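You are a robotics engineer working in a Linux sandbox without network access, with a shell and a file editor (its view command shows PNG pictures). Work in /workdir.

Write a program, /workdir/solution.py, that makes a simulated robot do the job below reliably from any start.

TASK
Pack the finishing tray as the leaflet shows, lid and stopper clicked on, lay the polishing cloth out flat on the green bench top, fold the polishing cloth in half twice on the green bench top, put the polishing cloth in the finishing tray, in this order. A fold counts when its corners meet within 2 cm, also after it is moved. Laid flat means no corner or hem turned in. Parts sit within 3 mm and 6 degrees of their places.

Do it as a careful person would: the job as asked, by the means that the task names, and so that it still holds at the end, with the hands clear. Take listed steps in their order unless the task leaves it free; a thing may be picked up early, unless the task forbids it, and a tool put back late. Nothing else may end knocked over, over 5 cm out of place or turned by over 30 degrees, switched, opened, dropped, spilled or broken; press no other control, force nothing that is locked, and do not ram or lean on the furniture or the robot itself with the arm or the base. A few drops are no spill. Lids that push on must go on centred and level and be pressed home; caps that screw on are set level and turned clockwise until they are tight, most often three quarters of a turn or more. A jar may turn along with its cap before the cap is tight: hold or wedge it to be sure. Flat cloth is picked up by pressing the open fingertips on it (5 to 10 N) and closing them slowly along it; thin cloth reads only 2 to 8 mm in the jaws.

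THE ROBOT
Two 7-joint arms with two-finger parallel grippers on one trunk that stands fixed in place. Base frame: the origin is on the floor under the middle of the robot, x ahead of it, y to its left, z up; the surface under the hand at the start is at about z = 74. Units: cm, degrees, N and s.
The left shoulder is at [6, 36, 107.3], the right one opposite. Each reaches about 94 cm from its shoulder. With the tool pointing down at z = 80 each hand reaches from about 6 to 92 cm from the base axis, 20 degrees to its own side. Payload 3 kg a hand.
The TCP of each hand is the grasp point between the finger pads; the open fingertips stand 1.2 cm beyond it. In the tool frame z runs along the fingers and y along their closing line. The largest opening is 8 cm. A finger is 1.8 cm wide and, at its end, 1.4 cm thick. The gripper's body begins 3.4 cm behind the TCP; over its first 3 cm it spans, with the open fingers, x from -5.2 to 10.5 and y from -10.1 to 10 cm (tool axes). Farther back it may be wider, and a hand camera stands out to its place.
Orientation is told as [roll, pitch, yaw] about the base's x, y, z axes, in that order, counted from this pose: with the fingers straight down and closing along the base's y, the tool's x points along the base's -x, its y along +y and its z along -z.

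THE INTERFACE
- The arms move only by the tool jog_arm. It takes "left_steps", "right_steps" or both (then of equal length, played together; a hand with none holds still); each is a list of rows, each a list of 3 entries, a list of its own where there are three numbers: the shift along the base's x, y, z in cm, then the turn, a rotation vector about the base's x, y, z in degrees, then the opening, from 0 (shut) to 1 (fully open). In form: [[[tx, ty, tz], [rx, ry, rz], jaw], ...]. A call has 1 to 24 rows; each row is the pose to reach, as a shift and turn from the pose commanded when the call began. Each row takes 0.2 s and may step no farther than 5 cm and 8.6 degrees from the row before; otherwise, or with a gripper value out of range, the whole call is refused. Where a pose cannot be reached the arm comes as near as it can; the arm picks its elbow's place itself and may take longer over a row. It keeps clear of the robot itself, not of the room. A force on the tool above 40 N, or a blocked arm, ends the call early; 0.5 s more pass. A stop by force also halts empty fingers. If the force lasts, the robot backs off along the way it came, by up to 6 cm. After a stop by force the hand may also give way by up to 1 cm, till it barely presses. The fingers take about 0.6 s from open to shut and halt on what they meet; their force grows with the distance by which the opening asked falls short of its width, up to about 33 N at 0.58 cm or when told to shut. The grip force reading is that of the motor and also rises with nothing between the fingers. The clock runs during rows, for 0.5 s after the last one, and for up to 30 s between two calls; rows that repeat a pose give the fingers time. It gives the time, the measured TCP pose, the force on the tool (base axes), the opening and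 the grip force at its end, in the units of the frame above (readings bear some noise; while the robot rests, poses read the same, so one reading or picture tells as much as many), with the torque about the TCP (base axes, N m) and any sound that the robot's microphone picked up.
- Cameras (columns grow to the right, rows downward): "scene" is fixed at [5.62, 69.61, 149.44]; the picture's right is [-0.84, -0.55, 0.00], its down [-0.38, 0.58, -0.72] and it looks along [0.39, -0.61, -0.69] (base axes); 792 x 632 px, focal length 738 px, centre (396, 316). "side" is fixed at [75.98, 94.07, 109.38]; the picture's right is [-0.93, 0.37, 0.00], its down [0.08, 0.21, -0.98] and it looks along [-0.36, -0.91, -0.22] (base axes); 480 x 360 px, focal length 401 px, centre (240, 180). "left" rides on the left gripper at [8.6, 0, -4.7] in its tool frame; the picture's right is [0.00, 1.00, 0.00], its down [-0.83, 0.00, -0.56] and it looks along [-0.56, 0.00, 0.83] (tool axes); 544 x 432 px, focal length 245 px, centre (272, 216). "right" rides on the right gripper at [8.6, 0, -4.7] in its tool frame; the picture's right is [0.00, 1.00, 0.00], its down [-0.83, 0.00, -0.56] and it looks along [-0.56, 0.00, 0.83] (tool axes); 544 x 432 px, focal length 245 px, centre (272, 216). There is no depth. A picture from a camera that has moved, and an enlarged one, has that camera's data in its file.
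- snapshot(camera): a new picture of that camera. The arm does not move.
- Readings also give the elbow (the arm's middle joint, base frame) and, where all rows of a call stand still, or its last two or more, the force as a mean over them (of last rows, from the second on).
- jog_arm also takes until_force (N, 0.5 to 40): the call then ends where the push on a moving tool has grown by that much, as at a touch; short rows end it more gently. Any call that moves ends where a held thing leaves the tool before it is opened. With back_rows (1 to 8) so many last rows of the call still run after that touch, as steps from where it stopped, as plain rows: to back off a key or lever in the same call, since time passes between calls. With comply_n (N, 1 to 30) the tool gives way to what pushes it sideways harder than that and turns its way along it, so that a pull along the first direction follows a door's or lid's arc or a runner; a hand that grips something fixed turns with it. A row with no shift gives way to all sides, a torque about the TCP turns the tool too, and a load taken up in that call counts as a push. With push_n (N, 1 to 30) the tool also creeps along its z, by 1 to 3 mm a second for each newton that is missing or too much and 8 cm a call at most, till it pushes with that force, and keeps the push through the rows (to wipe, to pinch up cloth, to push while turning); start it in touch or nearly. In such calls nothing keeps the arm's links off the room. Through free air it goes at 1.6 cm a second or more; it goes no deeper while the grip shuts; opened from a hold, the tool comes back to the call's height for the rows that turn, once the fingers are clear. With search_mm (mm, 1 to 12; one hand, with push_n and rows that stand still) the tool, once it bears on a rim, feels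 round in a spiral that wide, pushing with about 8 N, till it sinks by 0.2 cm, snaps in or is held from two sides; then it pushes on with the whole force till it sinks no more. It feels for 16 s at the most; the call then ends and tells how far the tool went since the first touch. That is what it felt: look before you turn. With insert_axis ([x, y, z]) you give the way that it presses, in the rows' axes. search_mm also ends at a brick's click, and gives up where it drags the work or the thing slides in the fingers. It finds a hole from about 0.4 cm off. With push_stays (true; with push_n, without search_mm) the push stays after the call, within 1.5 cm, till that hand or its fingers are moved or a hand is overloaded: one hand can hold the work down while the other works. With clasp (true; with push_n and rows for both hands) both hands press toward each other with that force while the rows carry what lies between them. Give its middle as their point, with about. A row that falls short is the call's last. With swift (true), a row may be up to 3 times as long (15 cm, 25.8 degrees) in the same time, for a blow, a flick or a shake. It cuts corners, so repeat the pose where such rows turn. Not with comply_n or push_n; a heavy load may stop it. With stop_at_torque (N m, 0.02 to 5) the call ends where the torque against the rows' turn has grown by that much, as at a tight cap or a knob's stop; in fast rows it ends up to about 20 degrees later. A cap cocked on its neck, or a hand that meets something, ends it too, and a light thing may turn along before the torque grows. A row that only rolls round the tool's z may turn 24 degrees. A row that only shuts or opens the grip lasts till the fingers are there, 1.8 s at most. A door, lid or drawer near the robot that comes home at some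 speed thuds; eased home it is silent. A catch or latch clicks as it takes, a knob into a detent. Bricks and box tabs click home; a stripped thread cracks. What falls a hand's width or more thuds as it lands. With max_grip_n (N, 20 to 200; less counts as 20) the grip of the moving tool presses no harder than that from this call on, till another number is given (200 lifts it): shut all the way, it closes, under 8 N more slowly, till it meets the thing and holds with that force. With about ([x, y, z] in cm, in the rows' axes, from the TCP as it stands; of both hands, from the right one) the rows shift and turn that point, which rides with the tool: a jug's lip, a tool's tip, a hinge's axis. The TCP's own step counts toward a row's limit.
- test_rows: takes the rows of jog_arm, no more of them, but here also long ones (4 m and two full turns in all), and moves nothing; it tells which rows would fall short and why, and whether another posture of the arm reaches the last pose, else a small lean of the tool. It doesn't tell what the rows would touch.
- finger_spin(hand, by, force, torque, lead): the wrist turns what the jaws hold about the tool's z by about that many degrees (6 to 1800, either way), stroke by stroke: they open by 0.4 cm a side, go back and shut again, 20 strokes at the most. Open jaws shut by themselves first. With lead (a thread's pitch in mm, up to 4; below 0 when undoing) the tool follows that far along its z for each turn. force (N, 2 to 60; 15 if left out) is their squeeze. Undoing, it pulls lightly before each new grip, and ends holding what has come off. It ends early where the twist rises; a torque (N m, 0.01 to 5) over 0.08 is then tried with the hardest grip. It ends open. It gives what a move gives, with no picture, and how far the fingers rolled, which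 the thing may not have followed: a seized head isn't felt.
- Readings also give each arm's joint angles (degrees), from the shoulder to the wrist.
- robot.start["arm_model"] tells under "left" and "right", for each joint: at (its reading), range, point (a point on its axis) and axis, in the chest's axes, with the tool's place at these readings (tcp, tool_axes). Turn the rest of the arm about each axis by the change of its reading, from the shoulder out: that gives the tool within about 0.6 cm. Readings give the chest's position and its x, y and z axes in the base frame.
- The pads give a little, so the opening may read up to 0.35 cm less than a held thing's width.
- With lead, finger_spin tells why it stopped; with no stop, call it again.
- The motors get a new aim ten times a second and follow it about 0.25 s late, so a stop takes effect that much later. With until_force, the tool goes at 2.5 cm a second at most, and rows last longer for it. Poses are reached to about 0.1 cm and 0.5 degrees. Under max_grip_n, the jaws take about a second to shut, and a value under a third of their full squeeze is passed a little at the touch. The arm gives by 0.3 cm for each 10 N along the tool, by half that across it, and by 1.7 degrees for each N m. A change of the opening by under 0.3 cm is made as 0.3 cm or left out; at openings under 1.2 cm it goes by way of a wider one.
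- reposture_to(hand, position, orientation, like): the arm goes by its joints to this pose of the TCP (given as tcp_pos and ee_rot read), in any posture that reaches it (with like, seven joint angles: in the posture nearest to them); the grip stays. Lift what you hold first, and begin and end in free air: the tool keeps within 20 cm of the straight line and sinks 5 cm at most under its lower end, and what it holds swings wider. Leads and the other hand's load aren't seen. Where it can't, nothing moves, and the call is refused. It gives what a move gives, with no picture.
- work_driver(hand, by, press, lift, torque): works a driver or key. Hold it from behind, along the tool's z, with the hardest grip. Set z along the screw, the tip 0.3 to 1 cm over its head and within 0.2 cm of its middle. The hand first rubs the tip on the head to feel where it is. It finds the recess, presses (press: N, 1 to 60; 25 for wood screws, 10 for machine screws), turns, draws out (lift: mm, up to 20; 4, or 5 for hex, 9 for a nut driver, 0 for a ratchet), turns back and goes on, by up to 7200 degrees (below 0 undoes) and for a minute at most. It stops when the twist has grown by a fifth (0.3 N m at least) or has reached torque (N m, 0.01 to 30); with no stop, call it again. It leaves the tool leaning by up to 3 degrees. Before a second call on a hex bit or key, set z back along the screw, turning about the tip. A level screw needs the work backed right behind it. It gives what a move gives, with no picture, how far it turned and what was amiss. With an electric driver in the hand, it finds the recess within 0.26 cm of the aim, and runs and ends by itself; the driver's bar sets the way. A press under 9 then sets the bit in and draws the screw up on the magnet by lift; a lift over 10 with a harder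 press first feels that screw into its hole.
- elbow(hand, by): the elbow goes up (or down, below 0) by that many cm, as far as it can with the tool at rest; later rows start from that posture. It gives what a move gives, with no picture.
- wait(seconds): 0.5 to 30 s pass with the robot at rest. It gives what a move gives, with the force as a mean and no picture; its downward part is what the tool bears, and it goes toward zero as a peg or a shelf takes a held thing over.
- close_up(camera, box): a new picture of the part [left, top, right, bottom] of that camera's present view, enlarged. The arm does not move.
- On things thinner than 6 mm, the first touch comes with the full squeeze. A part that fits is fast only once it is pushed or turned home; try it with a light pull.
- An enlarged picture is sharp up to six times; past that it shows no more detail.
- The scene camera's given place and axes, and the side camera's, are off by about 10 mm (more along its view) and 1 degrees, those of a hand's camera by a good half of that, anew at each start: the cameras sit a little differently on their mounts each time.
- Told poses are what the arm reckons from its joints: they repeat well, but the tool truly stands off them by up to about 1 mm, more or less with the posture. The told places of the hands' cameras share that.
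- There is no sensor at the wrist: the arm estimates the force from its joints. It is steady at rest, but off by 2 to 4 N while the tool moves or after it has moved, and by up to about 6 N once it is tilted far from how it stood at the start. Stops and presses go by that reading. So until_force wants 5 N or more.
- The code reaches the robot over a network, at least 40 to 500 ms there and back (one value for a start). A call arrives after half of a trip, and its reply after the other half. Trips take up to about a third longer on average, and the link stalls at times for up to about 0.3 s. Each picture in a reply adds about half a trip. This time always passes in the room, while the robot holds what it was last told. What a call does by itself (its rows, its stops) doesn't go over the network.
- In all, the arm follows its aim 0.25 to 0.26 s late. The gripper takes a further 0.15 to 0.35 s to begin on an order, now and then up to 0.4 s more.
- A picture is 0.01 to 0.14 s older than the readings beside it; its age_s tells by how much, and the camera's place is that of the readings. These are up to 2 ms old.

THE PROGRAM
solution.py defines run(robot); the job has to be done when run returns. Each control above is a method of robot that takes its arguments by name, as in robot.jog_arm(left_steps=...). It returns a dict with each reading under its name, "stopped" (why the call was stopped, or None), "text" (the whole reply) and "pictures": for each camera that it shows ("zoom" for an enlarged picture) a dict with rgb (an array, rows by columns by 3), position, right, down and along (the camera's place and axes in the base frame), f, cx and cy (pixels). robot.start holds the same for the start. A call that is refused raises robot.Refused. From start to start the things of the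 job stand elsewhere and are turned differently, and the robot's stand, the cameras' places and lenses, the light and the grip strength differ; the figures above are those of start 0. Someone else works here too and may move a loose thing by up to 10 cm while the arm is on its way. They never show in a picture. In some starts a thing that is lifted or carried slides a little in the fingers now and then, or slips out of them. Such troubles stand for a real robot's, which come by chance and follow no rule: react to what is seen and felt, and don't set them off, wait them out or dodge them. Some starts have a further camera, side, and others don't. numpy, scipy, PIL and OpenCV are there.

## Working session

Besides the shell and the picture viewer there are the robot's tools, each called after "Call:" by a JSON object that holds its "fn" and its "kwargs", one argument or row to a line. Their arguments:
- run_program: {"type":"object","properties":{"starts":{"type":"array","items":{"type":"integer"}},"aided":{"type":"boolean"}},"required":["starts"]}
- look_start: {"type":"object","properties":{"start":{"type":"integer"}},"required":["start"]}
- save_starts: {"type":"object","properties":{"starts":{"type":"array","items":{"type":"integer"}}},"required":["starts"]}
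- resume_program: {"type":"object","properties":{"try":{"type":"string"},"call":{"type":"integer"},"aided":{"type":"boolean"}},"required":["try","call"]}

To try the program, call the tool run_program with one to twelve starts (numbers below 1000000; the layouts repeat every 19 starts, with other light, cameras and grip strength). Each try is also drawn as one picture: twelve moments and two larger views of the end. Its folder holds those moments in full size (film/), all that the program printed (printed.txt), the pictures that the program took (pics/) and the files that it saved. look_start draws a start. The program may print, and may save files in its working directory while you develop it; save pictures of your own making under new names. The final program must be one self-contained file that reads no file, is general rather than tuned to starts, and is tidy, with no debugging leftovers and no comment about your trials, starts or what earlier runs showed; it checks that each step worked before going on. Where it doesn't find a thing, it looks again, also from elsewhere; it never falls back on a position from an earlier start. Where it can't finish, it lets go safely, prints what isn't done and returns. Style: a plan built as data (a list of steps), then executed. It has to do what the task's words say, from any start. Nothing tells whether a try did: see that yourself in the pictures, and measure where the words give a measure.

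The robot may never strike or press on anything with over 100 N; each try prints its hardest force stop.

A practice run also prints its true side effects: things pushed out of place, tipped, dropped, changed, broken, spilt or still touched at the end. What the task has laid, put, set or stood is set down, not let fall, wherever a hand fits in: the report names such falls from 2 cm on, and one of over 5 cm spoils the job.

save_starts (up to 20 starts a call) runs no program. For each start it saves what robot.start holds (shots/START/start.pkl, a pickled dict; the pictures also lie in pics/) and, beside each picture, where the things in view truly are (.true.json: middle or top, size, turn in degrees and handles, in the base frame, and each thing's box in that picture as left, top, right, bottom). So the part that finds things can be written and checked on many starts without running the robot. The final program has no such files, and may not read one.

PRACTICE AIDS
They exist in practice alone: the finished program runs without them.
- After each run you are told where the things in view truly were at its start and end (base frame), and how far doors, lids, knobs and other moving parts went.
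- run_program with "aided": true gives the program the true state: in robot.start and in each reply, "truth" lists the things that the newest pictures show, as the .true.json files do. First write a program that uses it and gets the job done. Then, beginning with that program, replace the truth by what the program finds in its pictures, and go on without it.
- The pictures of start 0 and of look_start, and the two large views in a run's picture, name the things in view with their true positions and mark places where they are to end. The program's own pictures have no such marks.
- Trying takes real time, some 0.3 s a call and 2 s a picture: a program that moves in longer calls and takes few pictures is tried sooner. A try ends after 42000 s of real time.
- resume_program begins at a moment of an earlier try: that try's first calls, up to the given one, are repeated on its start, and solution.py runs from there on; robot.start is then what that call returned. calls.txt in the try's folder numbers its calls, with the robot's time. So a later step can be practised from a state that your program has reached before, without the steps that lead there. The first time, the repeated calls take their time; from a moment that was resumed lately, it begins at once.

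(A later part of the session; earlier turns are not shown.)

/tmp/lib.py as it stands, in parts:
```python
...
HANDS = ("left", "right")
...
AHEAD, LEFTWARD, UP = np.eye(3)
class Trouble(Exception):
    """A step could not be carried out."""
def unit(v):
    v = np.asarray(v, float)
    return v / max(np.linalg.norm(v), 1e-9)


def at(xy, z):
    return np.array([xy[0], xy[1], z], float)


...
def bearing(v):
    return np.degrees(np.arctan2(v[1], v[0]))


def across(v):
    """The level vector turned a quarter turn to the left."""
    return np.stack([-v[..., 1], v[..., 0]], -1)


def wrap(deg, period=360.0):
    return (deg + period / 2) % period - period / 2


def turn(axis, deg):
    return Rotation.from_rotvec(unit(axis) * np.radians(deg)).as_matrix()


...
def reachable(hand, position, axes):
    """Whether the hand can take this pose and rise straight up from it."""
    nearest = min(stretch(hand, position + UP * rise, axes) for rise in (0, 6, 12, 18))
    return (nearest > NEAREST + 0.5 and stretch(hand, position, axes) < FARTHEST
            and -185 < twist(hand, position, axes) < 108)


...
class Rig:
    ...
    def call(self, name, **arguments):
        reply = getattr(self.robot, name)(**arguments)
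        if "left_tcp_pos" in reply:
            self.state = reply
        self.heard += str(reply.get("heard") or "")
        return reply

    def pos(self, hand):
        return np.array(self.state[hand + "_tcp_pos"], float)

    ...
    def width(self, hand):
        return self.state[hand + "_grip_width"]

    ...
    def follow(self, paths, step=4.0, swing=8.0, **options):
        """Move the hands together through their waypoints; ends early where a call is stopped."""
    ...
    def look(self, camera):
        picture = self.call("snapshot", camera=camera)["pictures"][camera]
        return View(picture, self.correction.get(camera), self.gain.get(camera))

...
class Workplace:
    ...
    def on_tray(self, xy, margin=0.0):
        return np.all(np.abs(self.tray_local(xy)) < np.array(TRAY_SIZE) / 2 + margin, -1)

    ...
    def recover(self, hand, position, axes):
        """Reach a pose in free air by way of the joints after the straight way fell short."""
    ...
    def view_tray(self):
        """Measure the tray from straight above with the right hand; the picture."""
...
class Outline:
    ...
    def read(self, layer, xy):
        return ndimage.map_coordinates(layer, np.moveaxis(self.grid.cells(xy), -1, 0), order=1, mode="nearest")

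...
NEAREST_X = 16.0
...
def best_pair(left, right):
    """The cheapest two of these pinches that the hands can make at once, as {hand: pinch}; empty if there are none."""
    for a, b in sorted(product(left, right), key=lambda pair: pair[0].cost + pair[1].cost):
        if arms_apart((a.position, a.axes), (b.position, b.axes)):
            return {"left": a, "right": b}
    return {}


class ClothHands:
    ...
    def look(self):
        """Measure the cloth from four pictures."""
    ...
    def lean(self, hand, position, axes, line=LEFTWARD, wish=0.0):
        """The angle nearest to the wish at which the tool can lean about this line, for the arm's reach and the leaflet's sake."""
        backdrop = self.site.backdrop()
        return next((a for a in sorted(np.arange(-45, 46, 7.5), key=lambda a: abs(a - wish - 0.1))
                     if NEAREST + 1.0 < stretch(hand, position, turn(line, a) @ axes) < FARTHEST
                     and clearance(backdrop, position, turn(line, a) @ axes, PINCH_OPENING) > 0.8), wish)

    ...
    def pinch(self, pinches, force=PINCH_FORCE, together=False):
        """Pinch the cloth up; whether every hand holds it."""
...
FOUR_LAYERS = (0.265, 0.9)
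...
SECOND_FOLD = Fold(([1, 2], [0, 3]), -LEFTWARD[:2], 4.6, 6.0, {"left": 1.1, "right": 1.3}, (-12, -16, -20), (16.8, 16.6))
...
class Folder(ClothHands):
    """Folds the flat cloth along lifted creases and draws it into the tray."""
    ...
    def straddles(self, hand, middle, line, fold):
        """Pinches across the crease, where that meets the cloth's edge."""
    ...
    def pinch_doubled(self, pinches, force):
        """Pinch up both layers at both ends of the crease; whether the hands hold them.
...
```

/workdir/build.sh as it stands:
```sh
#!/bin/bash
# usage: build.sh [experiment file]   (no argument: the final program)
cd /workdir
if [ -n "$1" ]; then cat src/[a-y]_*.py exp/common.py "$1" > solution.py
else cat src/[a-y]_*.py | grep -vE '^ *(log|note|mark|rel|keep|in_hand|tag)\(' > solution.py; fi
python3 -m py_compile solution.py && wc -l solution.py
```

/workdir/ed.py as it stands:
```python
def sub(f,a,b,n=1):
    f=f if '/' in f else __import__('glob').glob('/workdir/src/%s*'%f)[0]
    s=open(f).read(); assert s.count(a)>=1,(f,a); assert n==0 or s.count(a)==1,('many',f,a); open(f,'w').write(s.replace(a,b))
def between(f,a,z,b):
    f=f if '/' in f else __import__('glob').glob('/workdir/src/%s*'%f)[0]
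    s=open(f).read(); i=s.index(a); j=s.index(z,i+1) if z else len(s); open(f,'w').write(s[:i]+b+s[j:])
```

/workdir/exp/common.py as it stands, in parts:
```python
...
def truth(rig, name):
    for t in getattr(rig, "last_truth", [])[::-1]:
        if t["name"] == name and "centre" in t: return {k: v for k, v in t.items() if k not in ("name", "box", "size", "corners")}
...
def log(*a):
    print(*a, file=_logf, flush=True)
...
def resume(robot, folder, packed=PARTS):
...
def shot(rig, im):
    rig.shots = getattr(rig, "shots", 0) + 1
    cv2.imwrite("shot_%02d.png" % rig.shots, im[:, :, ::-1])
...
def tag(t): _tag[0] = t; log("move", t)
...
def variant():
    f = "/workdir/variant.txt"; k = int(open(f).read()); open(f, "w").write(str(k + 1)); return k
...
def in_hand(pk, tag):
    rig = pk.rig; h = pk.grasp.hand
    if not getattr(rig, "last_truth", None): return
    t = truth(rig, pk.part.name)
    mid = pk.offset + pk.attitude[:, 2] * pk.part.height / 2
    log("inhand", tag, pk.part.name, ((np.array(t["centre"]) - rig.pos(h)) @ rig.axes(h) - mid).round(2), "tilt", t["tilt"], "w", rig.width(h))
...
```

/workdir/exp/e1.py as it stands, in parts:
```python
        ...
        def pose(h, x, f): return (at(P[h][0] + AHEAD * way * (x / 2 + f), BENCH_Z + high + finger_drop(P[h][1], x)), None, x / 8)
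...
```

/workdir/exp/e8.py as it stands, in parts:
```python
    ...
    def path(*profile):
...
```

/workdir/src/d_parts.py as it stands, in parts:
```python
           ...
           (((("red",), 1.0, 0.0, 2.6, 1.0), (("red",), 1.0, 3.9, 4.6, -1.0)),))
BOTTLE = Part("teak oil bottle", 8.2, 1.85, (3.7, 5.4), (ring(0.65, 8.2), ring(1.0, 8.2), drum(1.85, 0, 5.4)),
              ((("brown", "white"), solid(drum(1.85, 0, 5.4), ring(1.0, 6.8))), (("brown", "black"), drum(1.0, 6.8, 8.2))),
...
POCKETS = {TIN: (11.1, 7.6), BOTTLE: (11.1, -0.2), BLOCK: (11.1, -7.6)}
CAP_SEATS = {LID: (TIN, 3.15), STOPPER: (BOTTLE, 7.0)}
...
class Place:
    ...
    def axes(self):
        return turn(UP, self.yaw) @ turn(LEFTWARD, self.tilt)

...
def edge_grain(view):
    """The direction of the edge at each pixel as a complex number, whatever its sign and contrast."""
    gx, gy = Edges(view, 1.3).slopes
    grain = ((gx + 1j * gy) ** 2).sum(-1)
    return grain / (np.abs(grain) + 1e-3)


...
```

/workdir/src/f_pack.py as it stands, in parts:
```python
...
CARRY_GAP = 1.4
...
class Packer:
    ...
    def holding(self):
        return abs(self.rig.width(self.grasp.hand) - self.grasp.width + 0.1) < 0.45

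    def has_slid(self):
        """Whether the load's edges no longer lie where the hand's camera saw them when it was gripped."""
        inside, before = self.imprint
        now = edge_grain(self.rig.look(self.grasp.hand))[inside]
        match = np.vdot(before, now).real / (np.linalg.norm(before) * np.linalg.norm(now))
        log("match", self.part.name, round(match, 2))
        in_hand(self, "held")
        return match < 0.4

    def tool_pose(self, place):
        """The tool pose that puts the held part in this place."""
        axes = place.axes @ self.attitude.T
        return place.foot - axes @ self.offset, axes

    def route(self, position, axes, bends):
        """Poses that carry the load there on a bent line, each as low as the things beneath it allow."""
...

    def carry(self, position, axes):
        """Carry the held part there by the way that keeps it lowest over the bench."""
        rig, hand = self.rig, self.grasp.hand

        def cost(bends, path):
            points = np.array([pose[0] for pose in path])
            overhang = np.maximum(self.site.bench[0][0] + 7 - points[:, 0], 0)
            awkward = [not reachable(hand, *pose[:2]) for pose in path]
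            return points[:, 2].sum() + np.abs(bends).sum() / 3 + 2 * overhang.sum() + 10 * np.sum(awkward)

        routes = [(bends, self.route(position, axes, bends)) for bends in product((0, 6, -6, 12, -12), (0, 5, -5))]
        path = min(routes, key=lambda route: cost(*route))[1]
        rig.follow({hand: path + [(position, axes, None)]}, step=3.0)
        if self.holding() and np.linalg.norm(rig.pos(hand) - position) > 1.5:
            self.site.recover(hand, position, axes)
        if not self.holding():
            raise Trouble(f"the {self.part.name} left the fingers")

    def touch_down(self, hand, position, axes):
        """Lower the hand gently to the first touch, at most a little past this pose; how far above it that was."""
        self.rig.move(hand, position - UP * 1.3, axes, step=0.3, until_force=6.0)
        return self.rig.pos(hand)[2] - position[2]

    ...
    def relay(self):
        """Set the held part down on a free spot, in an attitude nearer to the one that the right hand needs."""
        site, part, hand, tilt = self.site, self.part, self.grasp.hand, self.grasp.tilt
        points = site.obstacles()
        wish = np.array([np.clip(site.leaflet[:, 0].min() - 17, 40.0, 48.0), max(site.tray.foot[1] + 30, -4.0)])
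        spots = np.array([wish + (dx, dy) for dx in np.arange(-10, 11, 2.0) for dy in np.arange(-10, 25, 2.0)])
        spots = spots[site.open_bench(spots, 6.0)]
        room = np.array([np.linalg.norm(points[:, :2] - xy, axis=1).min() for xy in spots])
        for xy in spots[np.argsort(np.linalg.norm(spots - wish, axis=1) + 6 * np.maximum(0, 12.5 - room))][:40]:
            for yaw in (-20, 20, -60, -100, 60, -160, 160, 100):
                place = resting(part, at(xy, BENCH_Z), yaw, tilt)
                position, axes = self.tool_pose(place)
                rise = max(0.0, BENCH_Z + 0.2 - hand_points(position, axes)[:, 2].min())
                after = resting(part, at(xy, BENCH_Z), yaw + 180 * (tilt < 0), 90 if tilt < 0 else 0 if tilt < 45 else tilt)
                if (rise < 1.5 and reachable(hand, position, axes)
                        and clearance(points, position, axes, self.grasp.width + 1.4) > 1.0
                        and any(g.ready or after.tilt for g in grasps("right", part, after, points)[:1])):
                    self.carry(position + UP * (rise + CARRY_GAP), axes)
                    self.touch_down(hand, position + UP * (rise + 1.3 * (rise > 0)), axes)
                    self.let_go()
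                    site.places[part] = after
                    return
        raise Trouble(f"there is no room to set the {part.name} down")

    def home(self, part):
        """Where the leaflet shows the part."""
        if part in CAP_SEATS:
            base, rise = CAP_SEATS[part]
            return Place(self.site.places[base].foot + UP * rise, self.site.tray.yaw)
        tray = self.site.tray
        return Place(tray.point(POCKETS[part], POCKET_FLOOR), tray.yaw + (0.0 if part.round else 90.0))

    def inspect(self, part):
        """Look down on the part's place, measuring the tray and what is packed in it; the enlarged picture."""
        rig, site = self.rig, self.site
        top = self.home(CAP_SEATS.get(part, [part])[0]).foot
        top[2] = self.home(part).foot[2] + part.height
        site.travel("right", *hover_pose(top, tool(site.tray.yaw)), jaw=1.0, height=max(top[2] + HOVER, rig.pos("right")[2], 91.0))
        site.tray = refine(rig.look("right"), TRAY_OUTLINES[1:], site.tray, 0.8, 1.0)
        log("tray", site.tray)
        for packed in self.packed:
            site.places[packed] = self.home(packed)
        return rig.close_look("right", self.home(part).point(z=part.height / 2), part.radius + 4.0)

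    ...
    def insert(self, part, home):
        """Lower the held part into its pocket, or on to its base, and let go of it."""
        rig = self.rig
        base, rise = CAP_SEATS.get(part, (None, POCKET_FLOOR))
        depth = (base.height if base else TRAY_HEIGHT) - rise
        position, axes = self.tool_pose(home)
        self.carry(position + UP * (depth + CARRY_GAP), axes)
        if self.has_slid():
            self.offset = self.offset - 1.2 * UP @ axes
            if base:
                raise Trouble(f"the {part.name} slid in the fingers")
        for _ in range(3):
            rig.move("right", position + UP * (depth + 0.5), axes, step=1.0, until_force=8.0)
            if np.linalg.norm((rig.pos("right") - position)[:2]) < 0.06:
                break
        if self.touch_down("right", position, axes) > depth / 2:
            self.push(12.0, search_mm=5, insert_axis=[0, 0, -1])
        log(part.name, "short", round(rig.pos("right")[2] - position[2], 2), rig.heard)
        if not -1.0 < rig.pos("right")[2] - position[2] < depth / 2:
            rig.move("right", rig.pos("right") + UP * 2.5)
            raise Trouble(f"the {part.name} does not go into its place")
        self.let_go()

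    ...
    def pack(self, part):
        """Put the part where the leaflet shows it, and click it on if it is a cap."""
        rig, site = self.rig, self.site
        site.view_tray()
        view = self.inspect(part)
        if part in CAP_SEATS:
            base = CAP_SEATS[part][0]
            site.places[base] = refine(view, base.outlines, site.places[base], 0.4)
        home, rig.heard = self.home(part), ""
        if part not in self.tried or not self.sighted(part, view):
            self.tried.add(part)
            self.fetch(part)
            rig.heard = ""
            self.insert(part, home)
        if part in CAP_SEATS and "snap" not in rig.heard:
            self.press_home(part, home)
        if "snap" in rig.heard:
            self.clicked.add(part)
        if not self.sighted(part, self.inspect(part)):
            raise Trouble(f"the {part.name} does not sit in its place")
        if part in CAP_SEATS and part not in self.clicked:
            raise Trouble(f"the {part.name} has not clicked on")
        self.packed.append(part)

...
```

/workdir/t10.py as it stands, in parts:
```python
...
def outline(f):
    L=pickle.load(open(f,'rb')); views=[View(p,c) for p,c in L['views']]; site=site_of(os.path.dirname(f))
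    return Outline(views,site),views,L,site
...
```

View /workdir/v/a.png

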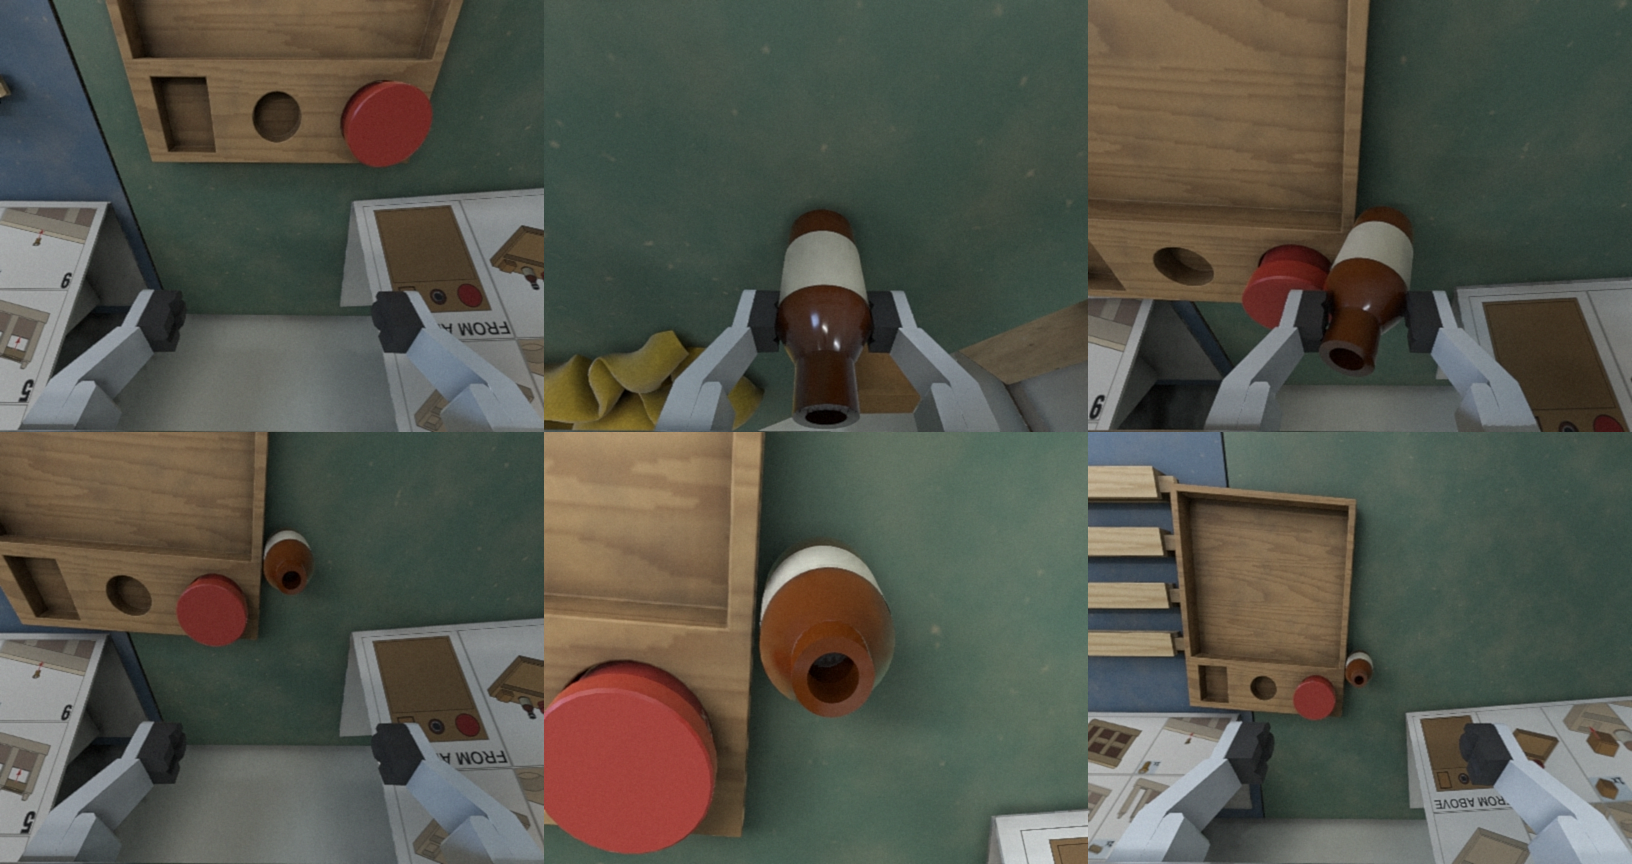

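```bash
cd /workdir && cat exp/e8.py; cat ed.py; grep -h "^tray " runs/134*/log.txt runs/12[0-9]*/log.txt | sed -E 's/.*score=(np.float32\()?([0-9.]{4}).*/\2/' | sort | uniq -c; grep -h "^inhand held\|^match" runs/1[0-3]*/log.txt | awk '/^match/{m=$NF; next} m<0.75{print m, $0}' | head -40
```

```text
import dataclasses
def stage(rig, tag, pic=True):
    im = cv2.resize(rig.look("right").rgb[:, 112:544], (521, 521)); cv2.putText(im, tag, (5, 28), 0, 0.9, (255, 255, 255), 2)
    if pic: shot(rig, im)
    C = np.array(truth(rig, "polishing cloth")["own_corners"]); d = C - C[0]
    log("STAGE", tag, "w %.2f %.2f" % (rig.width("left"), rig.width("right")), "dy", d[1:, 1].round(1), "dx", d[1:, 0].round(1), "z", (C[:, 2] - 74).round(1), "spread %.1f" % max(np.linalg.norm(a - b) for a in C for b in C))
def probe(ch, tag, h="right", r=4.5):
    rig = ch.rig
    im = rig.close_look(h, at(rig.pos(h), (rig.pos(h)[2] + 74) / 2), r).rgb
    im = cv2.resize(im, (521, 521)); cv2.putText(im, tag, (5, 28), 0, 0.9, (255, 255, 255), 2); shot(rig, im)
    log("PROBE", tag, "w %.2f %.2f" % (rig.width("left"), rig.width("right")), "FL", rig.force("left"), "FR", rig.force("right"), rig.pos("right"))
def doubled(self, pinches, force, attempts):
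    rig, left, right = self.rig, pinches["left"], pinches["right"]
    self.touch(pinches)
    self.press({"right": [(0.0, right.opening)]}, attempts[0][3], push_stays=True)
    self.gather({"left": left}, force)
    span = left.position - right.position
    radius = np.linalg.norm(span) - 1.0; low = 0
    for high, extra, dx, hold, f, opening in attempts:
        if low:
            rig.move("right", right.position + UP * 0.1, step=0.3)
            self.press({"right": [(0.0, width) for width in np.linspace(0, right.opening, 14)]}, hold, push_stays=True)
            if dx or opening != right.opening:
                right.position = right.position + dx * unit(span); right.opening = opening
                rig.follow({"right": [(rig.pos("right") + UP * 0.8, None, None), (right.position + UP * 0.8, None, opening / 8), (None, None, None), (right.position + UP * 0.05, None, None)]}, step=0.4)
                self.press({"right": [(0.0, right.opening)]}, hold, push_stays=True)
        rig.follow({"left": [(left.position + UP * z + unit(span) * (np.sqrt((radius + extra * k / 7) ** 2 - z ** 2) - radius), None, 0.0)
                             for k, z in enumerate(np.linspace(low, high, 8))]})
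        probe(self, "taut %s" % high)
        self.gather({"right": right}, f)
        rig.follow({"right": [(right.position + UP * 1.0, None, 0.0)] * 2}); probe(self, "got %.2f" % rig.width("right"))
        low = high
        if FOUR_LAYERS[0] < rig.width("right") < FOUR_LAYERS[1]: break
    rig.follow({h: [(pinch.position + UP * high, None, None)] for h, pinch in pinches.items()}, step=1.0)
    return FOUR_LAYERS[0] < rig.width("right")
def fold2(self, profs=(), attempts=(), **k):
    fold = dataclasses.replace(SECOND_FOLD, **k)
    rig, quad = self.rig, self.outline.quad()
    ends = [quad[side].mean(0) for side in fold.sides]
    line, landing, pole = unit(ends[0] - ends[1]), self.landing(fold), at(across(fold.way), 0)
    pinches = best_pair(*(self.straddles(h, np.mean(ends, 0), line, fold) for h in HANDS))
    ok = doubled(self, pinches, fold.force, attempts); stage(rig, "tent")
    if not ok or not profs: return
    centre = np.mean([pinch.position for pinch in pinches.values()], 0)
    spin = turn(UP, wrap(bearing(fold.way) + 90 - bearing(line), 180))
    extra = [0.0]
    def path(*profile):
        legs = {h: [] for h in HANDS}
        for (h, pinch), (short, height, *wish) in product(pinches.items(), profile):
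            middle = np.maximum(landing - short * fold.way, [NEAREST_X, -np.inf])
            arm = at(pinch.position - centre, 0)
            position = at(middle, pinch.position[2] + height) + spin @ (arm + unit(arm) * extra[0] / 2)
            axes = turn(pole, self.lean(h, position, spin @ pinch.axes, pole, *wish)) @ spin @ pinch.axes
            legs[h].append((position, axes, 0))
        return legs
    rig.follow({h: [(pinches[h].position + UP * 12, None, None)] for h in HANDS}, step=2.0)
    for name, pull, step, prof in profs:
        rig.follow(path((prof[0][0] / 2, 15), (prof[0][0], 17)), step=2.0)
        extra[0] = pull
        rig.follow(path(prof[0]), step=0.5)
        rig.call("wait", seconds=1.0); stage(rig, "hang " + name, False)
        rig.follow(path(*prof[1:]), step=step); stage(rig, "   laid " + name, False)
def run(robot):
    V = eval(open("/workdir/variants.txt").read()); folder, fn, v = V[variant() % len(V)]
    rig, site, pk = resume(robot, folder)
    ch = Folder(site); ch.where = ch.middle; ch.look()
    try: globals()[fn](ch, **v)
    except Trouble as e: log("TROUBLE", e)
def sub(f,a,b,n=1):
    f=f if '/' in f else __import__('glob').glob('/workdir/src/%s*'%f)[0]
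    s=open(f).read(); assert s.count(a)>=1,(f,a); assert n==0 or s.count(a)==1,('many',f,a); open(f,'w').write(s.replace(a,b))
def between(f,a,z,b):
    f=f if '/' in f else __import__('glob').glob('/workdir/src/%s*'%f)[0]
    s=open(f).read(); i=s.index(a); j=s.index(z,i+1) if z else len(s); open(f,'w').write(s[:i]+b+s[j:])
      1 tray Place(foot=array([ 36.67, -43.39,  74.  ]), yaw=np.float64(-1.0306507586195393), tilt=0.0, score=np.float64(0.1551431363429434))
      1 tray Place(foot=array([ 36.68, -43.39,  74.  ]), yaw=np.float64(-0.9104015390114529), tilt=0.0, score=np.float64(0.1918185218572136))
      1 tray Place(foot=array([ 36.73, -43.45,  74.  ]), yaw=np.float64(-0.7532911847358414), tilt=0.0, score=np.float64(0.25597687188043894))
      1 tray Place(foot=array([ 36.75, -43.47,  74.  ]), yaw=np.float64(-0.7922301527120982), tilt=0.0, score=np.float64(0.20051426525921584))
      1 tray Place(foot=array([ 36.77, -43.43,  74.  ]), yaw=np.float64(-0.923054788888434), tilt=0.0, score=np.float64(0.21211023287415912))
      1 tray Place(foot=array([ 36.78, -43.4 ,  74.  ]), yaw=np.float64(-0.9046242215546713), tilt=0.0, score=np.float64(0.21753059386494014))
      1 tray Place(foot=array([ 36.79, -43.44,  74.  ]), yaw=np.float64(-0.9329181555801034), tilt=0.0, score=np.float64(0.2226620675874111))
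      1 tray Place(foot=array([ 36.98, -43.09,  74.  ]), yaw=np.float64(0.049711935630664776), tilt=0.0, score=np.float64(0.25545156898580007))
      1 tray Place(foot=array([ 37.  , -43.16,  74.  ]), yaw=np.float64(0.2475719227225307), tilt=0.0, score=np.float64(0.22656789975129696))
      1 tray Place(foot=array([ 37.04, -43.17,  74.  ]), yaw=np.float64(0.25484295731504736), tilt=0.0, score=np.float64(0.21027587721112295))
      1 tray Place(foot=array([ 41.89, -38.25,  74.  ]), yaw=np.float64(-1.6930056749907418), tilt=0.0, score=np.float64(0.14774418161016867))
      1 tray Place(foot=array([ 41.9 , -38.31,  74.  ]), yaw=np.float64(-1.332700970375134), tilt=0.0, score=np.float64(0.21805454387431095))
      1 tray Place(foot=array([ 41.9, -38.3,  74. ]), yaw=np.float64(-1.2806092342753637), tilt=0.0, score=np.float64(0.21840761718126356))
      1 tray Place(foot=array([ 41.91, -38.31,  74.  ]), yaw=np.float64(-1.2014490108837577), tilt=0.0, score=np.float64(0.19367878484445133))
      1 tray Place(foot=array([ 41.92, -38.28,  74.  ]), yaw=np.float64(-1.391654313298033), tilt=0.0, score=np.float64(0.24860692733855128))
      1 tray Place(foot=array([ 41.92, -38.29,  74.  ]), yaw=np.float64(-1.363360379272601), tilt=0.0, score=np.float64(0.2087747463540584))
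      1 tray Place(foot=array([ 41.93, -38.26,  74.  ]), yaw=np.float64(-1.2791155171396287), tilt=0.0, score=np.float64(0.21361897785456413))
      1 tray Place(foot=array([ 41.94, -38.29,  74.  ]), yaw=np.float64(-1.31148051985606), tilt=0.0, score=np.float64(0.2142607221672571))
      1 tray Place(foot=array([ 41.95, -38.23,  74.  ]), yaw=np.float64(-1.756667026547964), tilt=0.0, score=np.float64(0.18541520861356775))
      1 tray Place(foot=array([ 41.97, -38.15,  74.  ]), yaw=np.float64(0.24303534154901324), tilt=0.0, score=np.float64(0.2155981528779174))
      1 tray Place(foot=array([ 41.98, -38.13,  74.  ]), yaw=np.float64(0.06470453675432769), tilt=0.0, score=np.float64(0.2288443696151339))
      1 tray Place(foot=array([ 41.99, -42.99,  74.  ]), yaw=np.float64(-0.12835025741793896), tilt=0.0, score=np.float64(0.25726007242157417))
      1 tray Place(foot=array([ 41.99, -43.  ,  74.  ]), yaw=np.float64(-0.03585774834312097), tilt=0.0, score=np.float64(0.23118502639843147))
      1 tray Place(foot=array([ 41.99, -43.02,  74.  ]), yaw=np.float64(-0.04528621398977187), tilt=0.0, score=np.float64(0.26302232531239705))
      1 tray Place(foot=array([ 41.99, -43.05,  74.  ]), yaw=np.float64(-0.04528621398977187), tilt=0.0, score=np.float64(0.2314738243336318))
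      1 tray Place(foot=array([ 41.99, -43.06,  74.  ]), yaw=np.float64(0.03939803700036573), tilt=0.0, score=np.float64(0.23328367715583279))
      1 tray Place(foot=array([ 41.99, -43.06,  74.  ]), yaw=np.float64(0.0631710207458913), tilt=0.0, score=np.float64(0.20888422883847194))
      1 tray Place(foot=array([ 41.99, -43.07,  74.  ]), yaw=np.float64(0.08385424777280165), tilt=0.0, score=np.float64(0.21374290394133172))
      1 tray Place(foot=array([ 42.  , -38.11,  74.  ]), yaw=np.float64(-0.011610064679875465), tilt=0.0, score=np.float64(0.2445308702994617))
      1 tray Place(foot=array([ 42.01, -42.97,  74.  ]), yaw=np.float64(-0.24914487678433145), tilt=0.0, score=np.float64(0.1706214041641429))
      1 tray Place(foot=array([ 42.01, -43.09,  74.  ]), yaw=np.float64(0.011104102974933649), tilt=0.0, score=np.float64(0.2300368291999832))
      1 tray Place(foot=array([ 42.02, -43.04,  74.  ]), yaw=np.float64(-0.07938127263173901), tilt=0.0, score=np.float64(0.21470545202328506))
      1 tray Place(foot=array([ 46.86, -48.49,  74.  ]), yaw=np.float64(-0.964243792367217), tilt=0.0, score=np.float64(0.2099128438700791))
      1 tray Place(foot=array([ 46.87, -48.47,  74.  ]), yaw=np.float64(-1.052717727179582), tilt=0.0, score=np.float64(0.24236999638315054))
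      1 tray Place(foot=array([ 46.88, -48.46,  74.  ]), yaw=np.float64(-1.122927100704629), tilt=0.0, score=np.float64(0.16425771808260517))
      1 tray Place(foot=array([ 46.88, -48.47,  74.  ]), yaw=np.float64(-1.0208316604180812), tilt=0.0, score=np.float64(0.2191824487074288))
      1 tray Place(foot=array([ 46.88, -48.48,  74.  ]), yaw=np.float64(-1.094633166679197), tilt=0.0, score=np.float64(0.19773943966273907))
      1 tray Place(foot=array([ 46.89, -43.12,  74.  ]), yaw=np.float64(-0.8323317025035644), tilt=0.0, score=np.float64(0.1902123769563831))
      1 tray Place(foot=array([ 46.9 , -43.13,  74.  ]), yaw=np.float64(-0.9217953251846014), tilt=0.0, score=np.float64(0.20896685886713776))
      1 tray Place(foot=array([ 46.9 , -48.45,  74.  ]), yaw=np.float64(-1.081011661205014), tilt=0.0, score=np.float64(0.2120536768872034))
      1 tray Place(foot=array([ 46.9 , -48.51,  74.  ]), yaw=np.float64(-0.9902876908901227), tilt=0.0, score=np.float64(0.1888373323173697))
      1 tray Place(foot=array([ 46.91, -43.1 ,  74.  ]), yaw=np.float64(-0.9621022415090318), tilt=0.0, score=np.float64(0.23768607897388072))
      1 tray Place(foot=array([ 46.92, -43.12,  74.  ]), yaw=np.float64(-0.9196613404708837), tilt=0.0, score=np.float64(0.2075840217888972))
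      1 tray Place(foot=array([ 46.94, -43.08,  74.  ]), yaw=np.float64(-1.1494773217518142), tilt=0.0, score=np.float64(0.16240739503964902))
      1 tray Place(foot=array([ 46.95, -43.12,  74.  ]), yaw=np.float64(-0.9147218416782433), tilt=0.0, score=np.float64(0.21505649294897092))
      1 tray Place(foot=array([ 46.95, -43.14,  74.  ]), yaw=np.float64(-0.9726402340928636), tilt=0.0, score=np.float64(0.2017790728518068))
      1 tray Place(foot=array([ 46.99, -42.94,  74.  ]), yaw=np.float64(0.12258857085476829), tilt=0.0, score=np.float64(0.20974943445505254))
      1 tray Place(foot=array([ 47.  , -42.95,  74.  ]), yaw=np.float64(0.10565172065674075), tilt=0.0, score=np.float64(0.19569914597196908))
      1 tray Place(foot=array([ 47.02, -42.92,  74.  ]), yaw=np.float64(0.006622951567728477), tilt=0.0, score=np.float64(0.22980766742161055))
      1 tray Place(foot=array([ 47.04, -48.11,  74.  ]), yaw=np.float64(0.11187957005215189), tilt=0.0, score=np.float64(0.23800671943197305))
      1 tray Place(foot=array([ 47.05, -48.13,  74.  ]), yaw=np.float64(0.14017350407758397), tilt=0.0, score=np.float64(0.21158885745738007))
      1 tray Place(foot=array([ 47.05, -48.18,  74.  ]), yaw=np.float64(0.2475719227225307), tilt=0.0, score=np.float64(0.2184229007942046))
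      1 tray Place(foot=array([ 52.02, -28.07,  74.  ]), yaw=np.float64(0.3277750223054631), tilt=0.0, score=np.float64(0.20020888123829764))
      1 tray Place(foot=array([ 52.02, -28.07,  74.  ]), yaw=np.float64(0.3577602245527889), tilt=0.0, score=np.float64(0.2044964214085575))
      1 tray Place(foot=array([ 52.02, -38.16,  74.  ]), yaw=np.float64(0.08722115332297815), tilt=0.0, score=np.float64(0.22617384654623535))
      1 tray Place(foot=array([ 52.03, -28.03,  74.  ]), yaw=np.float64(0.25146042087125997), tilt=0.0, score=np.float64(0.1387204380116661))
      1 tray Place(foot=array([ 52.03, -38.15,  74.  ]), yaw=np.float64(0.09364655380454796), tilt=0.0, score=np.float64(0.22819184147842728))
      1 tray Place(foot=array([ 52.03, -38.19,  74.  ]), yaw=np.float64(0.007468585678675314), tilt=0.0, score=np.float64(0.1533348305844291))
      1 tray Place(foot=array([ 52.03, -38.21,  74.  ]), yaw=np.float64(0.3519829070960073), tilt=0.0, score=np.float64(0.21194518923417358))
      1 tray Place(foot=array([ 52.03, -38.22,  74.  ]), yaw=np.float64(0.34490942358964927), tilt=0.0, score=np.float64(0.21202495843134309))
      1 tray Place(foot=array([ 52.03, -38.23,  74.  ]), yaw=np.float64(0.3436132575400729), tilt=0.0, score=np.float64(0.20280220178541178))
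      1 tray Place(foot=array([ 52.04, -28.07,  74.  ]), yaw=np.float64(0.31531932351464076), tilt=0.0, score=np.float64(0.20432389699537484))
      1 tray Place(foot=array([ 52.04, -28.09,  74.  ]), yaw=np.float64(0.32219525593484016), tilt=0.0, score=np.float64(0.17362745132582552))
      1 tray Place(foot=array([ 52.04, -28.1 ,  74.  ]), yaw=np.float64(0.3277750223054631), tilt=0.0, score=np.float64(0.22454461112106466))
      1 tray Place(foot=array([ 52.04, -38.14,  74.  ]), yaw=np.float64(0.04478025228483005), tilt=0.0, score=np.float64(0.26069450308392805))
      1 tray Place(foot=array([ 52.04, -38.16,  74.  ]), yaw=np.float64(0.1455557193620483), tilt=0.0, score=np.float64(0.22811787147189239))
      1 tray Place(foot=array([ 52.05, -28.08,  74.  ]), yaw=np.float64(0.39415483556873643), tilt=0.0, score=np.float64(0.1756738239563926))
      1 tray Place(foot=array([ 52.05, -28.09,  74.  ]), yaw=np.float64(0.44886987602449624), tilt=0.0, score=np.float64(0.17561815412974127))
      1 tray Place(foot=array([ 52.05, -38.11,  74.  ]), yaw=np.float64(-0.05748893192812332), tilt=0.0, score=np.float64(0.20440340213328476))
      1 tray Place(foot=array([ 52.06, -28.05,  74.  ]), yaw=np.float64(0.2508123378464717), tilt=0.0, score=np.float64(0.19970629745827426))
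      1 tray Place(foot=array([ 52.06, -38.16,  74.  ]), yaw=np.float64(0.02868903619774936), tilt=0.0, score=np.float64(0.19229897821143493))
      1 tray Place(foot=array([ 52.06, -38.16,  74.  ]), yaw=np.float64(0.12194048782998004), tilt=0.0, score=np.float64(0.22884605263709212))
      1 tray Place(foot=array([ 52.07, -28.07,  74.  ]), yaw=np.float64(0.40830180258145243), tilt=0.0, score=np.float64(0.17116716748304248))
      1 tray Place(foot=array([ 52.07, -38.14,  74.  ]), yaw=np.float64(0.09598590505122989), tilt=0.0, score=np.float64(0.1964205368047051))
      1 tray Place(foot=array([ 52.07, -38.16,  74.  ]), yaw=np.float64(0.15257377310209405), tilt=0.0, score=np.float64(0.17774287126281937))
      1 tray Place(foot=array([ 52.07, -38.18,  74.  ]), yaw=np.float64(0.13349512274354322), tilt=0.0, score=np.float64(0.1848101207251981))
      1 tray Place(foot=array([ 52.17, -38.14,  74.  ]), yaw=np.float64(-1.415464180914496), tilt=0.0, score=np.float64(0.1735077807776772))
      1 tray Place(foot=array([ 52.19, -38.2 ,  74.  ]), yaw=np.float64(-1.1961861922173975), tilt=0.0, score=np.float64(0.19978918522130554))
      1 tray Place(foot=array([ 52.23, -38.2 ,  74.  ]), yaw=np.float64(-1.0689878028297688), tilt=0.0, score=np.float64(0.22447217592386726))
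      1 tray Place(foot=array([ 52.23, -38.24,  74.  ]), yaw=np.float64(-1.1272691158019468), tilt=0.0, score=np.float64(0.22469968187905315))
      1 tray Place(foot=array([ 52.25, -38.23,  74.  ]), yaw=np.float64(-1.1451756186763937), tilt=0.0, score=np.float64(0.2570656784822194))
      1 tray Place(foot=array([ 52.26, -38.19,  74.  ]), yaw=np.float64(-1.3943680441222377), tilt=0.0, score=np.float64(0.22805820039532365))
      1 tray Place(foot=array([ 52.26, -38.2 ,  74.  ]), yaw=np.float64(-1.1734695527018257), tilt=0.0, score=np.float64(0.2268622823103716))
      1 tray Place(foot=array([ 52.26, -38.22,  74.  ]), yaw=np.float64(-1.21856046242272), tilt=0.0, score=np.float64(0.2295360988946263))
      1 tray Place(foot=array([ 52.27, -38.25,  74.  ]), yaw=np.float64(-1.1336786603464237), tilt=0.0, score=np.float64(0.23075965243143284))
      1 tray Place(foot=array([ 52.28, -38.25,  74.  ]), yaw=np.float64(-1.1193016622264607), tilt=0.0, score=np.float64(0.2032128021820484))
0.68 inhand held teak oil bottle [ 0.03 -0.04 -0.07] tilt 0 w 3.4
0.64 inhand held bottle stopper [ 0.03 -0.08 -0.02] tilt 0 w 2.32
0.74 inhand held cork rubbing block [ 0.16 -0.05 -0.02] tilt 0 w 5.52
0.66 inhand held wax tin lid [ 0.02 -0.05 -0.04] tilt 0 w 5.65
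0.61 inhand held teak oil bottle [0.02 0.02 0.12] tilt 0 w 3.46
0.66 inhand held bottle stopper [-0.03 -0.01 -0.01] tilt 0 w 2.23
0.74 inhand held cork rubbing block [ 0.06  0.02 -0.02] tilt 1 w 5.52
0.67 inhand held wax tin lid [ 0.07 -0.11 -0.03] tilt 0 w 5.66
0.58 inhand held teak oil bottle [ 0.11 -0.14 -0.03] tilt 0 w 3.48
0.53 inhand held bottle stopper [-0.06 -0.12 -0.06] tilt 1 w 2.26
0.04 inhand held cork rubbing block [0.16 0.03 0.62] tilt 2 w 5.51
0.66 inhand held wax tin lid [0.02 0.07 0.03] tilt 0 w 5.67
0.59 inhand held teak oil bottle [ 0.02  0.03 -0.03] tilt 0 w 3.48
0.63 inhand held bottle stopper [ 0.05 -0.02 -0.03] tilt 1 w 2.23
0.7 inhand held cork rubbing block [ 0.03 -0.01 -0.01] tilt 1 w 5.52
0.58 inhand held wax tin lid [-0.03 -0.01  0.16] tilt 0 w 5.65
0.73 inhand held teak oil bottle [-0.04 -0.04  0.04] tilt 0 w 3.49
0.27 inhand held bottle stopper [-0.19 -0.04  0.52] tilt 6 w 2.22
0.73 inhand held bottle stopper [-0.03 -0.01 -0.  ] tilt 0 w 2.29
0.65 inhand held teak oil bottle [-0.07 -0.02  0.02] tilt 0 w 3.46
0.52 inhand held bottle stopper [-0.1   0.02  0.02] tilt 3 w 2.24
0.16 inhand held cork rubbing block [-0.05 -0.06  0.4 ] tilt 1 w 5.51
0.74 inhand held teak oil bottle [0.02 0.   0.03] tilt 0 w 3.44
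0.74 inhand held wax tin lid [-0.04  0.01 -0.  ] tilt 1 w 5.69
0.7 inhand held teak oil bottle [ 0.08  0.06 -0.03] tilt 0 w 3.51
0.59 inhand held bottle stopper [ 0.01 -0.01  0.  ] tilt 0 w 2.3
```

```bash
cd /workdir && cp -r src src_old9 && cat > /tmp/e.py <<'E'
from ed import *
sub('d_','8.2, 1.85, (3.7, 5.4)','8.2, 1.85, (3.7, 5.15)')
between('f_','    def has_slid(self):','    def tool_pose','''    def has_slid(self):
        """Whether the load's edges no longer lie where the camera saw them at the grip; it is then taken to hang lower."""
        (inside, before), hand = self.imprint, self.grasp.hand
        now = edge_grain(self.rig.look(hand))[inside]
        match = np.vdot(before, now).real / (np.linalg.norm(before) * np.linalg.norm(now))
        log("match", self.part.name, round(match, 2))
        in_hand(self, "held")
        if match < 0.4:
            self.offset = self.offset - 1.2 * UP @ self.rig.axes(hand)
        return match < 0.4

''')
between('f_','    def carry(self, position, axes):','    def touch_down','''    def way_to(self, position, axes):
        """The route there that keeps the load lowest over the bench."""
        def cost(bends, path):
            points = np.array([pose[0] for pose in path])
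            overhang = np.maximum(self.site.bench[0][0] + 7 - points[:, 0], 0)
            awkward = [not reachable(self.grasp.hand, *pose[:2]) for pose in path]
            return points[:, 2].sum() + np.abs(bends).sum() / 3 + 2 * overhang.sum() + 10 * np.sum(awkward)

        routes = [(bends, self.route(position, axes, bends)) for bends in product((0, 6, -6, 12, -12), (0, 5, -5))]
        return min(routes, key=lambda route: cost(*route))[1] + [(position, axes, None)]

    def carry(self, path):
        rig, hand = self.rig, self.grasp.hand
        rig.follow({hand: path}, step=3.0)
        if self.holding() and np.linalg.norm(rig.pos(hand) - path[-1][0]) > 1.5:
            self.site.recover(hand, *path[-1][:2])
        if not self.holding():
            raise Trouble(f"the {self.part.name} left the fingers")

''')
sub('f_','self.carry(position + UP * (rise + CARRY_GAP), axes)','self.carry(self.way_to(position + UP * (rise + CARRY_GAP), axes))')
sub('f_','''        self.carry(position + UP * (depth + CARRY_GAP), axes)
        if self.has_slid():
            self.offset = self.offset - 1.2 * UP @ axes
            if base:
                raise Trouble(f"the {part.name} slid in the fingers")
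''','''        path = self.way_to(position + UP * (depth + CARRY_GAP), axes)
        rim = max(np.argmax([self.site.on_tray(pose[0], part.radius + 1.0) for pose in path]), 1)
        for leg, strict in ((path[:rim], True), (path[rim:], part in CAP_SEATS)):
            self.carry(leg)
            if self.has_slid() and strict:
                raise Trouble(f"the {part.name} slid in the fingers")
''')
sub('f_','''        rig, site = self.rig, self.site
        top = self.home(CAP_SEATS''','''        rig, site = self.rig, self.site
        site.view_tray()
        site.places.update({packed: self.home(packed) for packed in self.packed if packed in POCKETS})
        top = self.home(CAP_SEATS''')
sub('f_','''        site.view_tray()
        view = self.inspect(part)
''','''        view = self.inspect(part)
''')
E
PYTHONPATH=. python3 /tmp/e.py && sed -n '/def inspect/,/def sighted/p' src/f_pack.py
```

```text
    def inspect(self, part):
        """Look down on the part's place, measuring the tray and what is packed in it; the enlarged picture."""
        rig, site = self.rig, self.site
        site.view_tray()
        site.places.update({packed: self.home(packed) for packed in self.packed if packed in POCKETS})
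        top = self.home(CAP_SEATS.get(part, [part])[0]).foot
        top[2] = self.home(part).foot[2] + part.height
        site.travel("right", *hover_pose(top, tool(site.tray.yaw)), jaw=1.0, height=max(top[2] + HOVER, rig.pos("right")[2], 91.0))
        site.tray = refine(rig.look("right"), TRAY_OUTLINES[1:], site.tray, 0.8, 1.0)
        log("tray", site.tray)
        for packed in self.packed:
            site.places[packed] = self.home(packed)
        return rig.close_look("right", self.home(part).point(z=part.height / 2), part.radius + 4.0)

    def sighted(self, part, view):
```

```bash
cd /workdir && cat > /tmp/e.py <<'E'
from ed import *
sub('f_','''        site.places.update({packed: self.home(packed) for packed in self.packed if packed in POCKETS})
''','')
E
PYTHONPATH=. python3 /tmp/e.py
cat > exp/e9.py <<'E'
import dataclasses
def stage(rig, tag, pic=False):
    im = cv2.resize(rig.look("right").rgb[:, 112:544], (521, 521)); cv2.putText(im, tag, (5, 28), 0, 0.9, (255, 255, 255), 2)
    if pic: shot(rig, im)
    C = np.array(truth(rig, "polishing cloth")["own_corners"]); d = C - C.mean(0)
    log("STAGE %-10s" % tag, "dy", d[:, 1].round(1), "dx", d[:, 0].round(1), "z", (C[:, 2] - 74).round(1), "spread %.1f" % max(np.linalg.norm(a - b) for a in C for b in C))
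P = dict(
now=[(29,16.3),(28,15.1),(12,12.1),(7,8.8),(1.5,1.5),(0,.6)],
mid=[(29,16.3),(28,14.5),(21,12),(8,9.5),(2,1.5),(0,.6)],
low=[(29,16.3),(28,14.5),(22,12),(17,8),(12,1.5),(0,.6)],
tips=[(29,16.3),(28,14.5),(23,13),(10,12),(5.5,8.5),(1,1.5),(0,.6)],
bob=[(29,16.3),(28,14.5),(22,12),(18,9),(16,12),(12,8.5),(10,11.5),(6,7),(5,9),(1,1.5),(0,.6)],
tilt=[(29,16.3,-30),(28,14.5,-30),(21,12,-38),(8,9.5,-45),(2,5,-40),(0,3,-25),(0,.6)],
half=[(29,16.3),(28,14.5),(21,12),(4,9.5)],
)
def fold2(self, profs=(), **k):
    fold = dataclasses.replace(SECOND_FOLD, **k)
    rig, quad = self.rig, self.outline.quad()
    ends = [quad[side].mean(0) for side in fold.sides]
    line, landing, pole = unit(ends[0] - ends[1]), self.landing(fold), at(across(fold.way), 0)
    pinches = best_pair(*(self.straddles(h, np.mean(ends, 0), line, fold) for h in HANDS))
    self.pinch_doubled(pinches, fold.force); stage(rig, "tent #%d" % rig.n, True)
    if rig.width("right") < FOUR_LAYERS[0]: return
    centre = np.mean([pinch.position for pinch in pinches.values()], 0)
    spin = turn(UP, wrap(bearing(fold.way) + 90 - bearing(line), 180))
    extra = [0.8]
    def path(*profile, opening=lambda short: 0):
        legs = {h: [] for h in HANDS}
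        for (h, pinch), (short, height, *wish) in product(pinches.items(), profile):
            middle = np.maximum(landing - short * fold.way, [NEAREST_X, -np.inf])
            arm = at(pinch.position - centre, 0)
            position = at(middle, pinch.position[2] + height) + spin @ (arm + unit(arm) * extra[0] / 2)
            axes = turn(pole, self.lean(h, position, spin @ pinch.axes, pole, *wish)) @ spin @ pinch.axes
            legs[h].append((position, axes, opening(short) / 8))
        return legs
    rig.follow({h: [(pinches[h].position + UP * 12, None, None)] for h in HANDS}, step=2.0)
    for k, (name, pull, step) in enumerate(profs):
        prof = P[name] if isinstance(name, str) else name; name = name if isinstance(name, str) else "own"
        extra[0] = pull
        rig.follow(path(*[(prof[0][0] / 2, 15)][:k], prof[0]), step=2.0)
        rig.call("wait", seconds=1.0); stage(rig, "hang", not k)
        rig.follow(path(*prof[1:]), step=step); stage(rig, " " + name)
    free = fold.opening / 2 + 1
    rig.follow(path(*[(-o / 2, 0.6) for o in np.minimum(np.arange(0.75, free + 2.5, 0.75), free)], opening=lambda s: -2 * s))
    rig.follow(path((-free / 2, 9), opening=lambda s: -2 * s), step=1.5)
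    self.where = landing - 7 * fold.way; tag("fold"); self.look(); stage(rig, "END")
def run(robot):
    V = eval(open("/workdir/variants.txt").read()); folder, v = V[variant() % len(V)]
    rig, site, pk = resume(robot, folder)
    ch = Folder(site); ch.where = ch.middle; ch.look()
    try: fold2(ch, **v)
    except Trouble as e: log("TROUBLE", e)
E
cat > variants.txt <<'E'
[(f,dict(profs=[(n,.8,1.6) for n in ("now","mid","low","tips","bob","now","mid")])) for f in ("095_start4","134_start0","134_start1","134_start2","134_start3")]
E
echo 0 > variant.txt; ./build.sh exp/e9.py; ls runs | tail -13; for s in 0 1 2 3 6 7 8; do echo s$s; grep -E "^pinched|DONE fold|look.*fold" runs/134_start$s/log.txt | tail -7 | cut -c1-150 | sed -E 's/slack.*\|//' | tr '\n' ';'; echo; done
```

```text
2418 solution.py
132_start4
133_start4
134_start0
134_start1
134_start2
134_start3
134_start5
134_start6
134_start7
134_start8
135_start5
136_start1016
136_start1017
s0
pinched 0.2 0.2;CLOTH #520 look19 fold A0.51  pairs 0.3 0.7 top 0.8 open 0.49;DONE fold the cloth in half;pinched 0.4 0.36;CLOTH #546 look20 fold A0.25  spread 1.4 top 1.7 open 0.26;DONE fold the cloth in half again;pinched 0.32;
s1
pinched 0.2 0.21;CLOTH #265 look6 fold A0.50  pairs 0.4 0.5 top 1.5 open 0.50;DONE fold the cloth in half;pinched 0.26 0.39;CLOTH #291 look7 fold A0.24  spread 1.4 top 1.7 open 0.26;DONE fold the cloth in half again;pinched 0.27;
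s2
CLOTH #392 look10 fold A0.51  pairs 0.4 0.7 top 1.0 open 0.51;DONE fold the cloth in half;pinched 0.22 0.18;pinched 0.22 0.37;CLOTH #422 look11 fold A0.24  spread 1.4 top 1.9 open 0.26;DONE fold the cloth in half again;pinched 0.44;
s3
pinched 0.19 0.2;CLOTH #446 look14 fold A0.50  pairs 0.6 1.5 top 1.2 open 0.52;DONE fold the cloth in half;pinched 0.22 0.45;CLOTH #473 look15 fold A0.25  spread 1.9 top 1.6 open 0.26;DONE fold the cloth in half again;pinched 0.28;
s6
pinched 0.18 0.18;CLOTH #519 look14 fold A0.51  pairs 1.2 1.3 top 1.6 open 0.49;DONE fold the cloth in half;pinched 0.26 0.39;CLOTH #546 look15 fold A0.25  spread 2.0 top 1.8 open 0.26;DONE fold the cloth in half again;pinched 0.26;
s7
CLOTH #330 look8 fold A0.51  pairs 0.8 1.0 top 1.2 open 0.52;DONE fold the cloth in half;pinched 0.21 0.21;pinched 0.21 0.27;CLOTH #360 look9 fold A0.25  spread 2.1 top 1.8 open 0.26;DONE fold the cloth in half again;pinched 0.27;
s8
pinched 0.2 0.23;CLOTH #337 look10 fold A0.51  pairs 0.3 0.6 top 0.6 open 0.50;DONE fold the cloth in half;pinched 0.27 0.31;CLOTH #364 look11 fold A0.25  spread 1.7 top 1.8 open 0.26;DONE fold the cloth in half again;pinched 0.31;
```

```bash
cd /workdir && cat > variants.txt <<'E'
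[(f,dict(profs=[(n,.8,1.6) for n in ("now","mid","low","tips","bob","now","mid")])) for f in ("134_start1","134_start3","134_start6","134_start7")]
E
echo 0 > variant.txt
```

```text
(no output)
```

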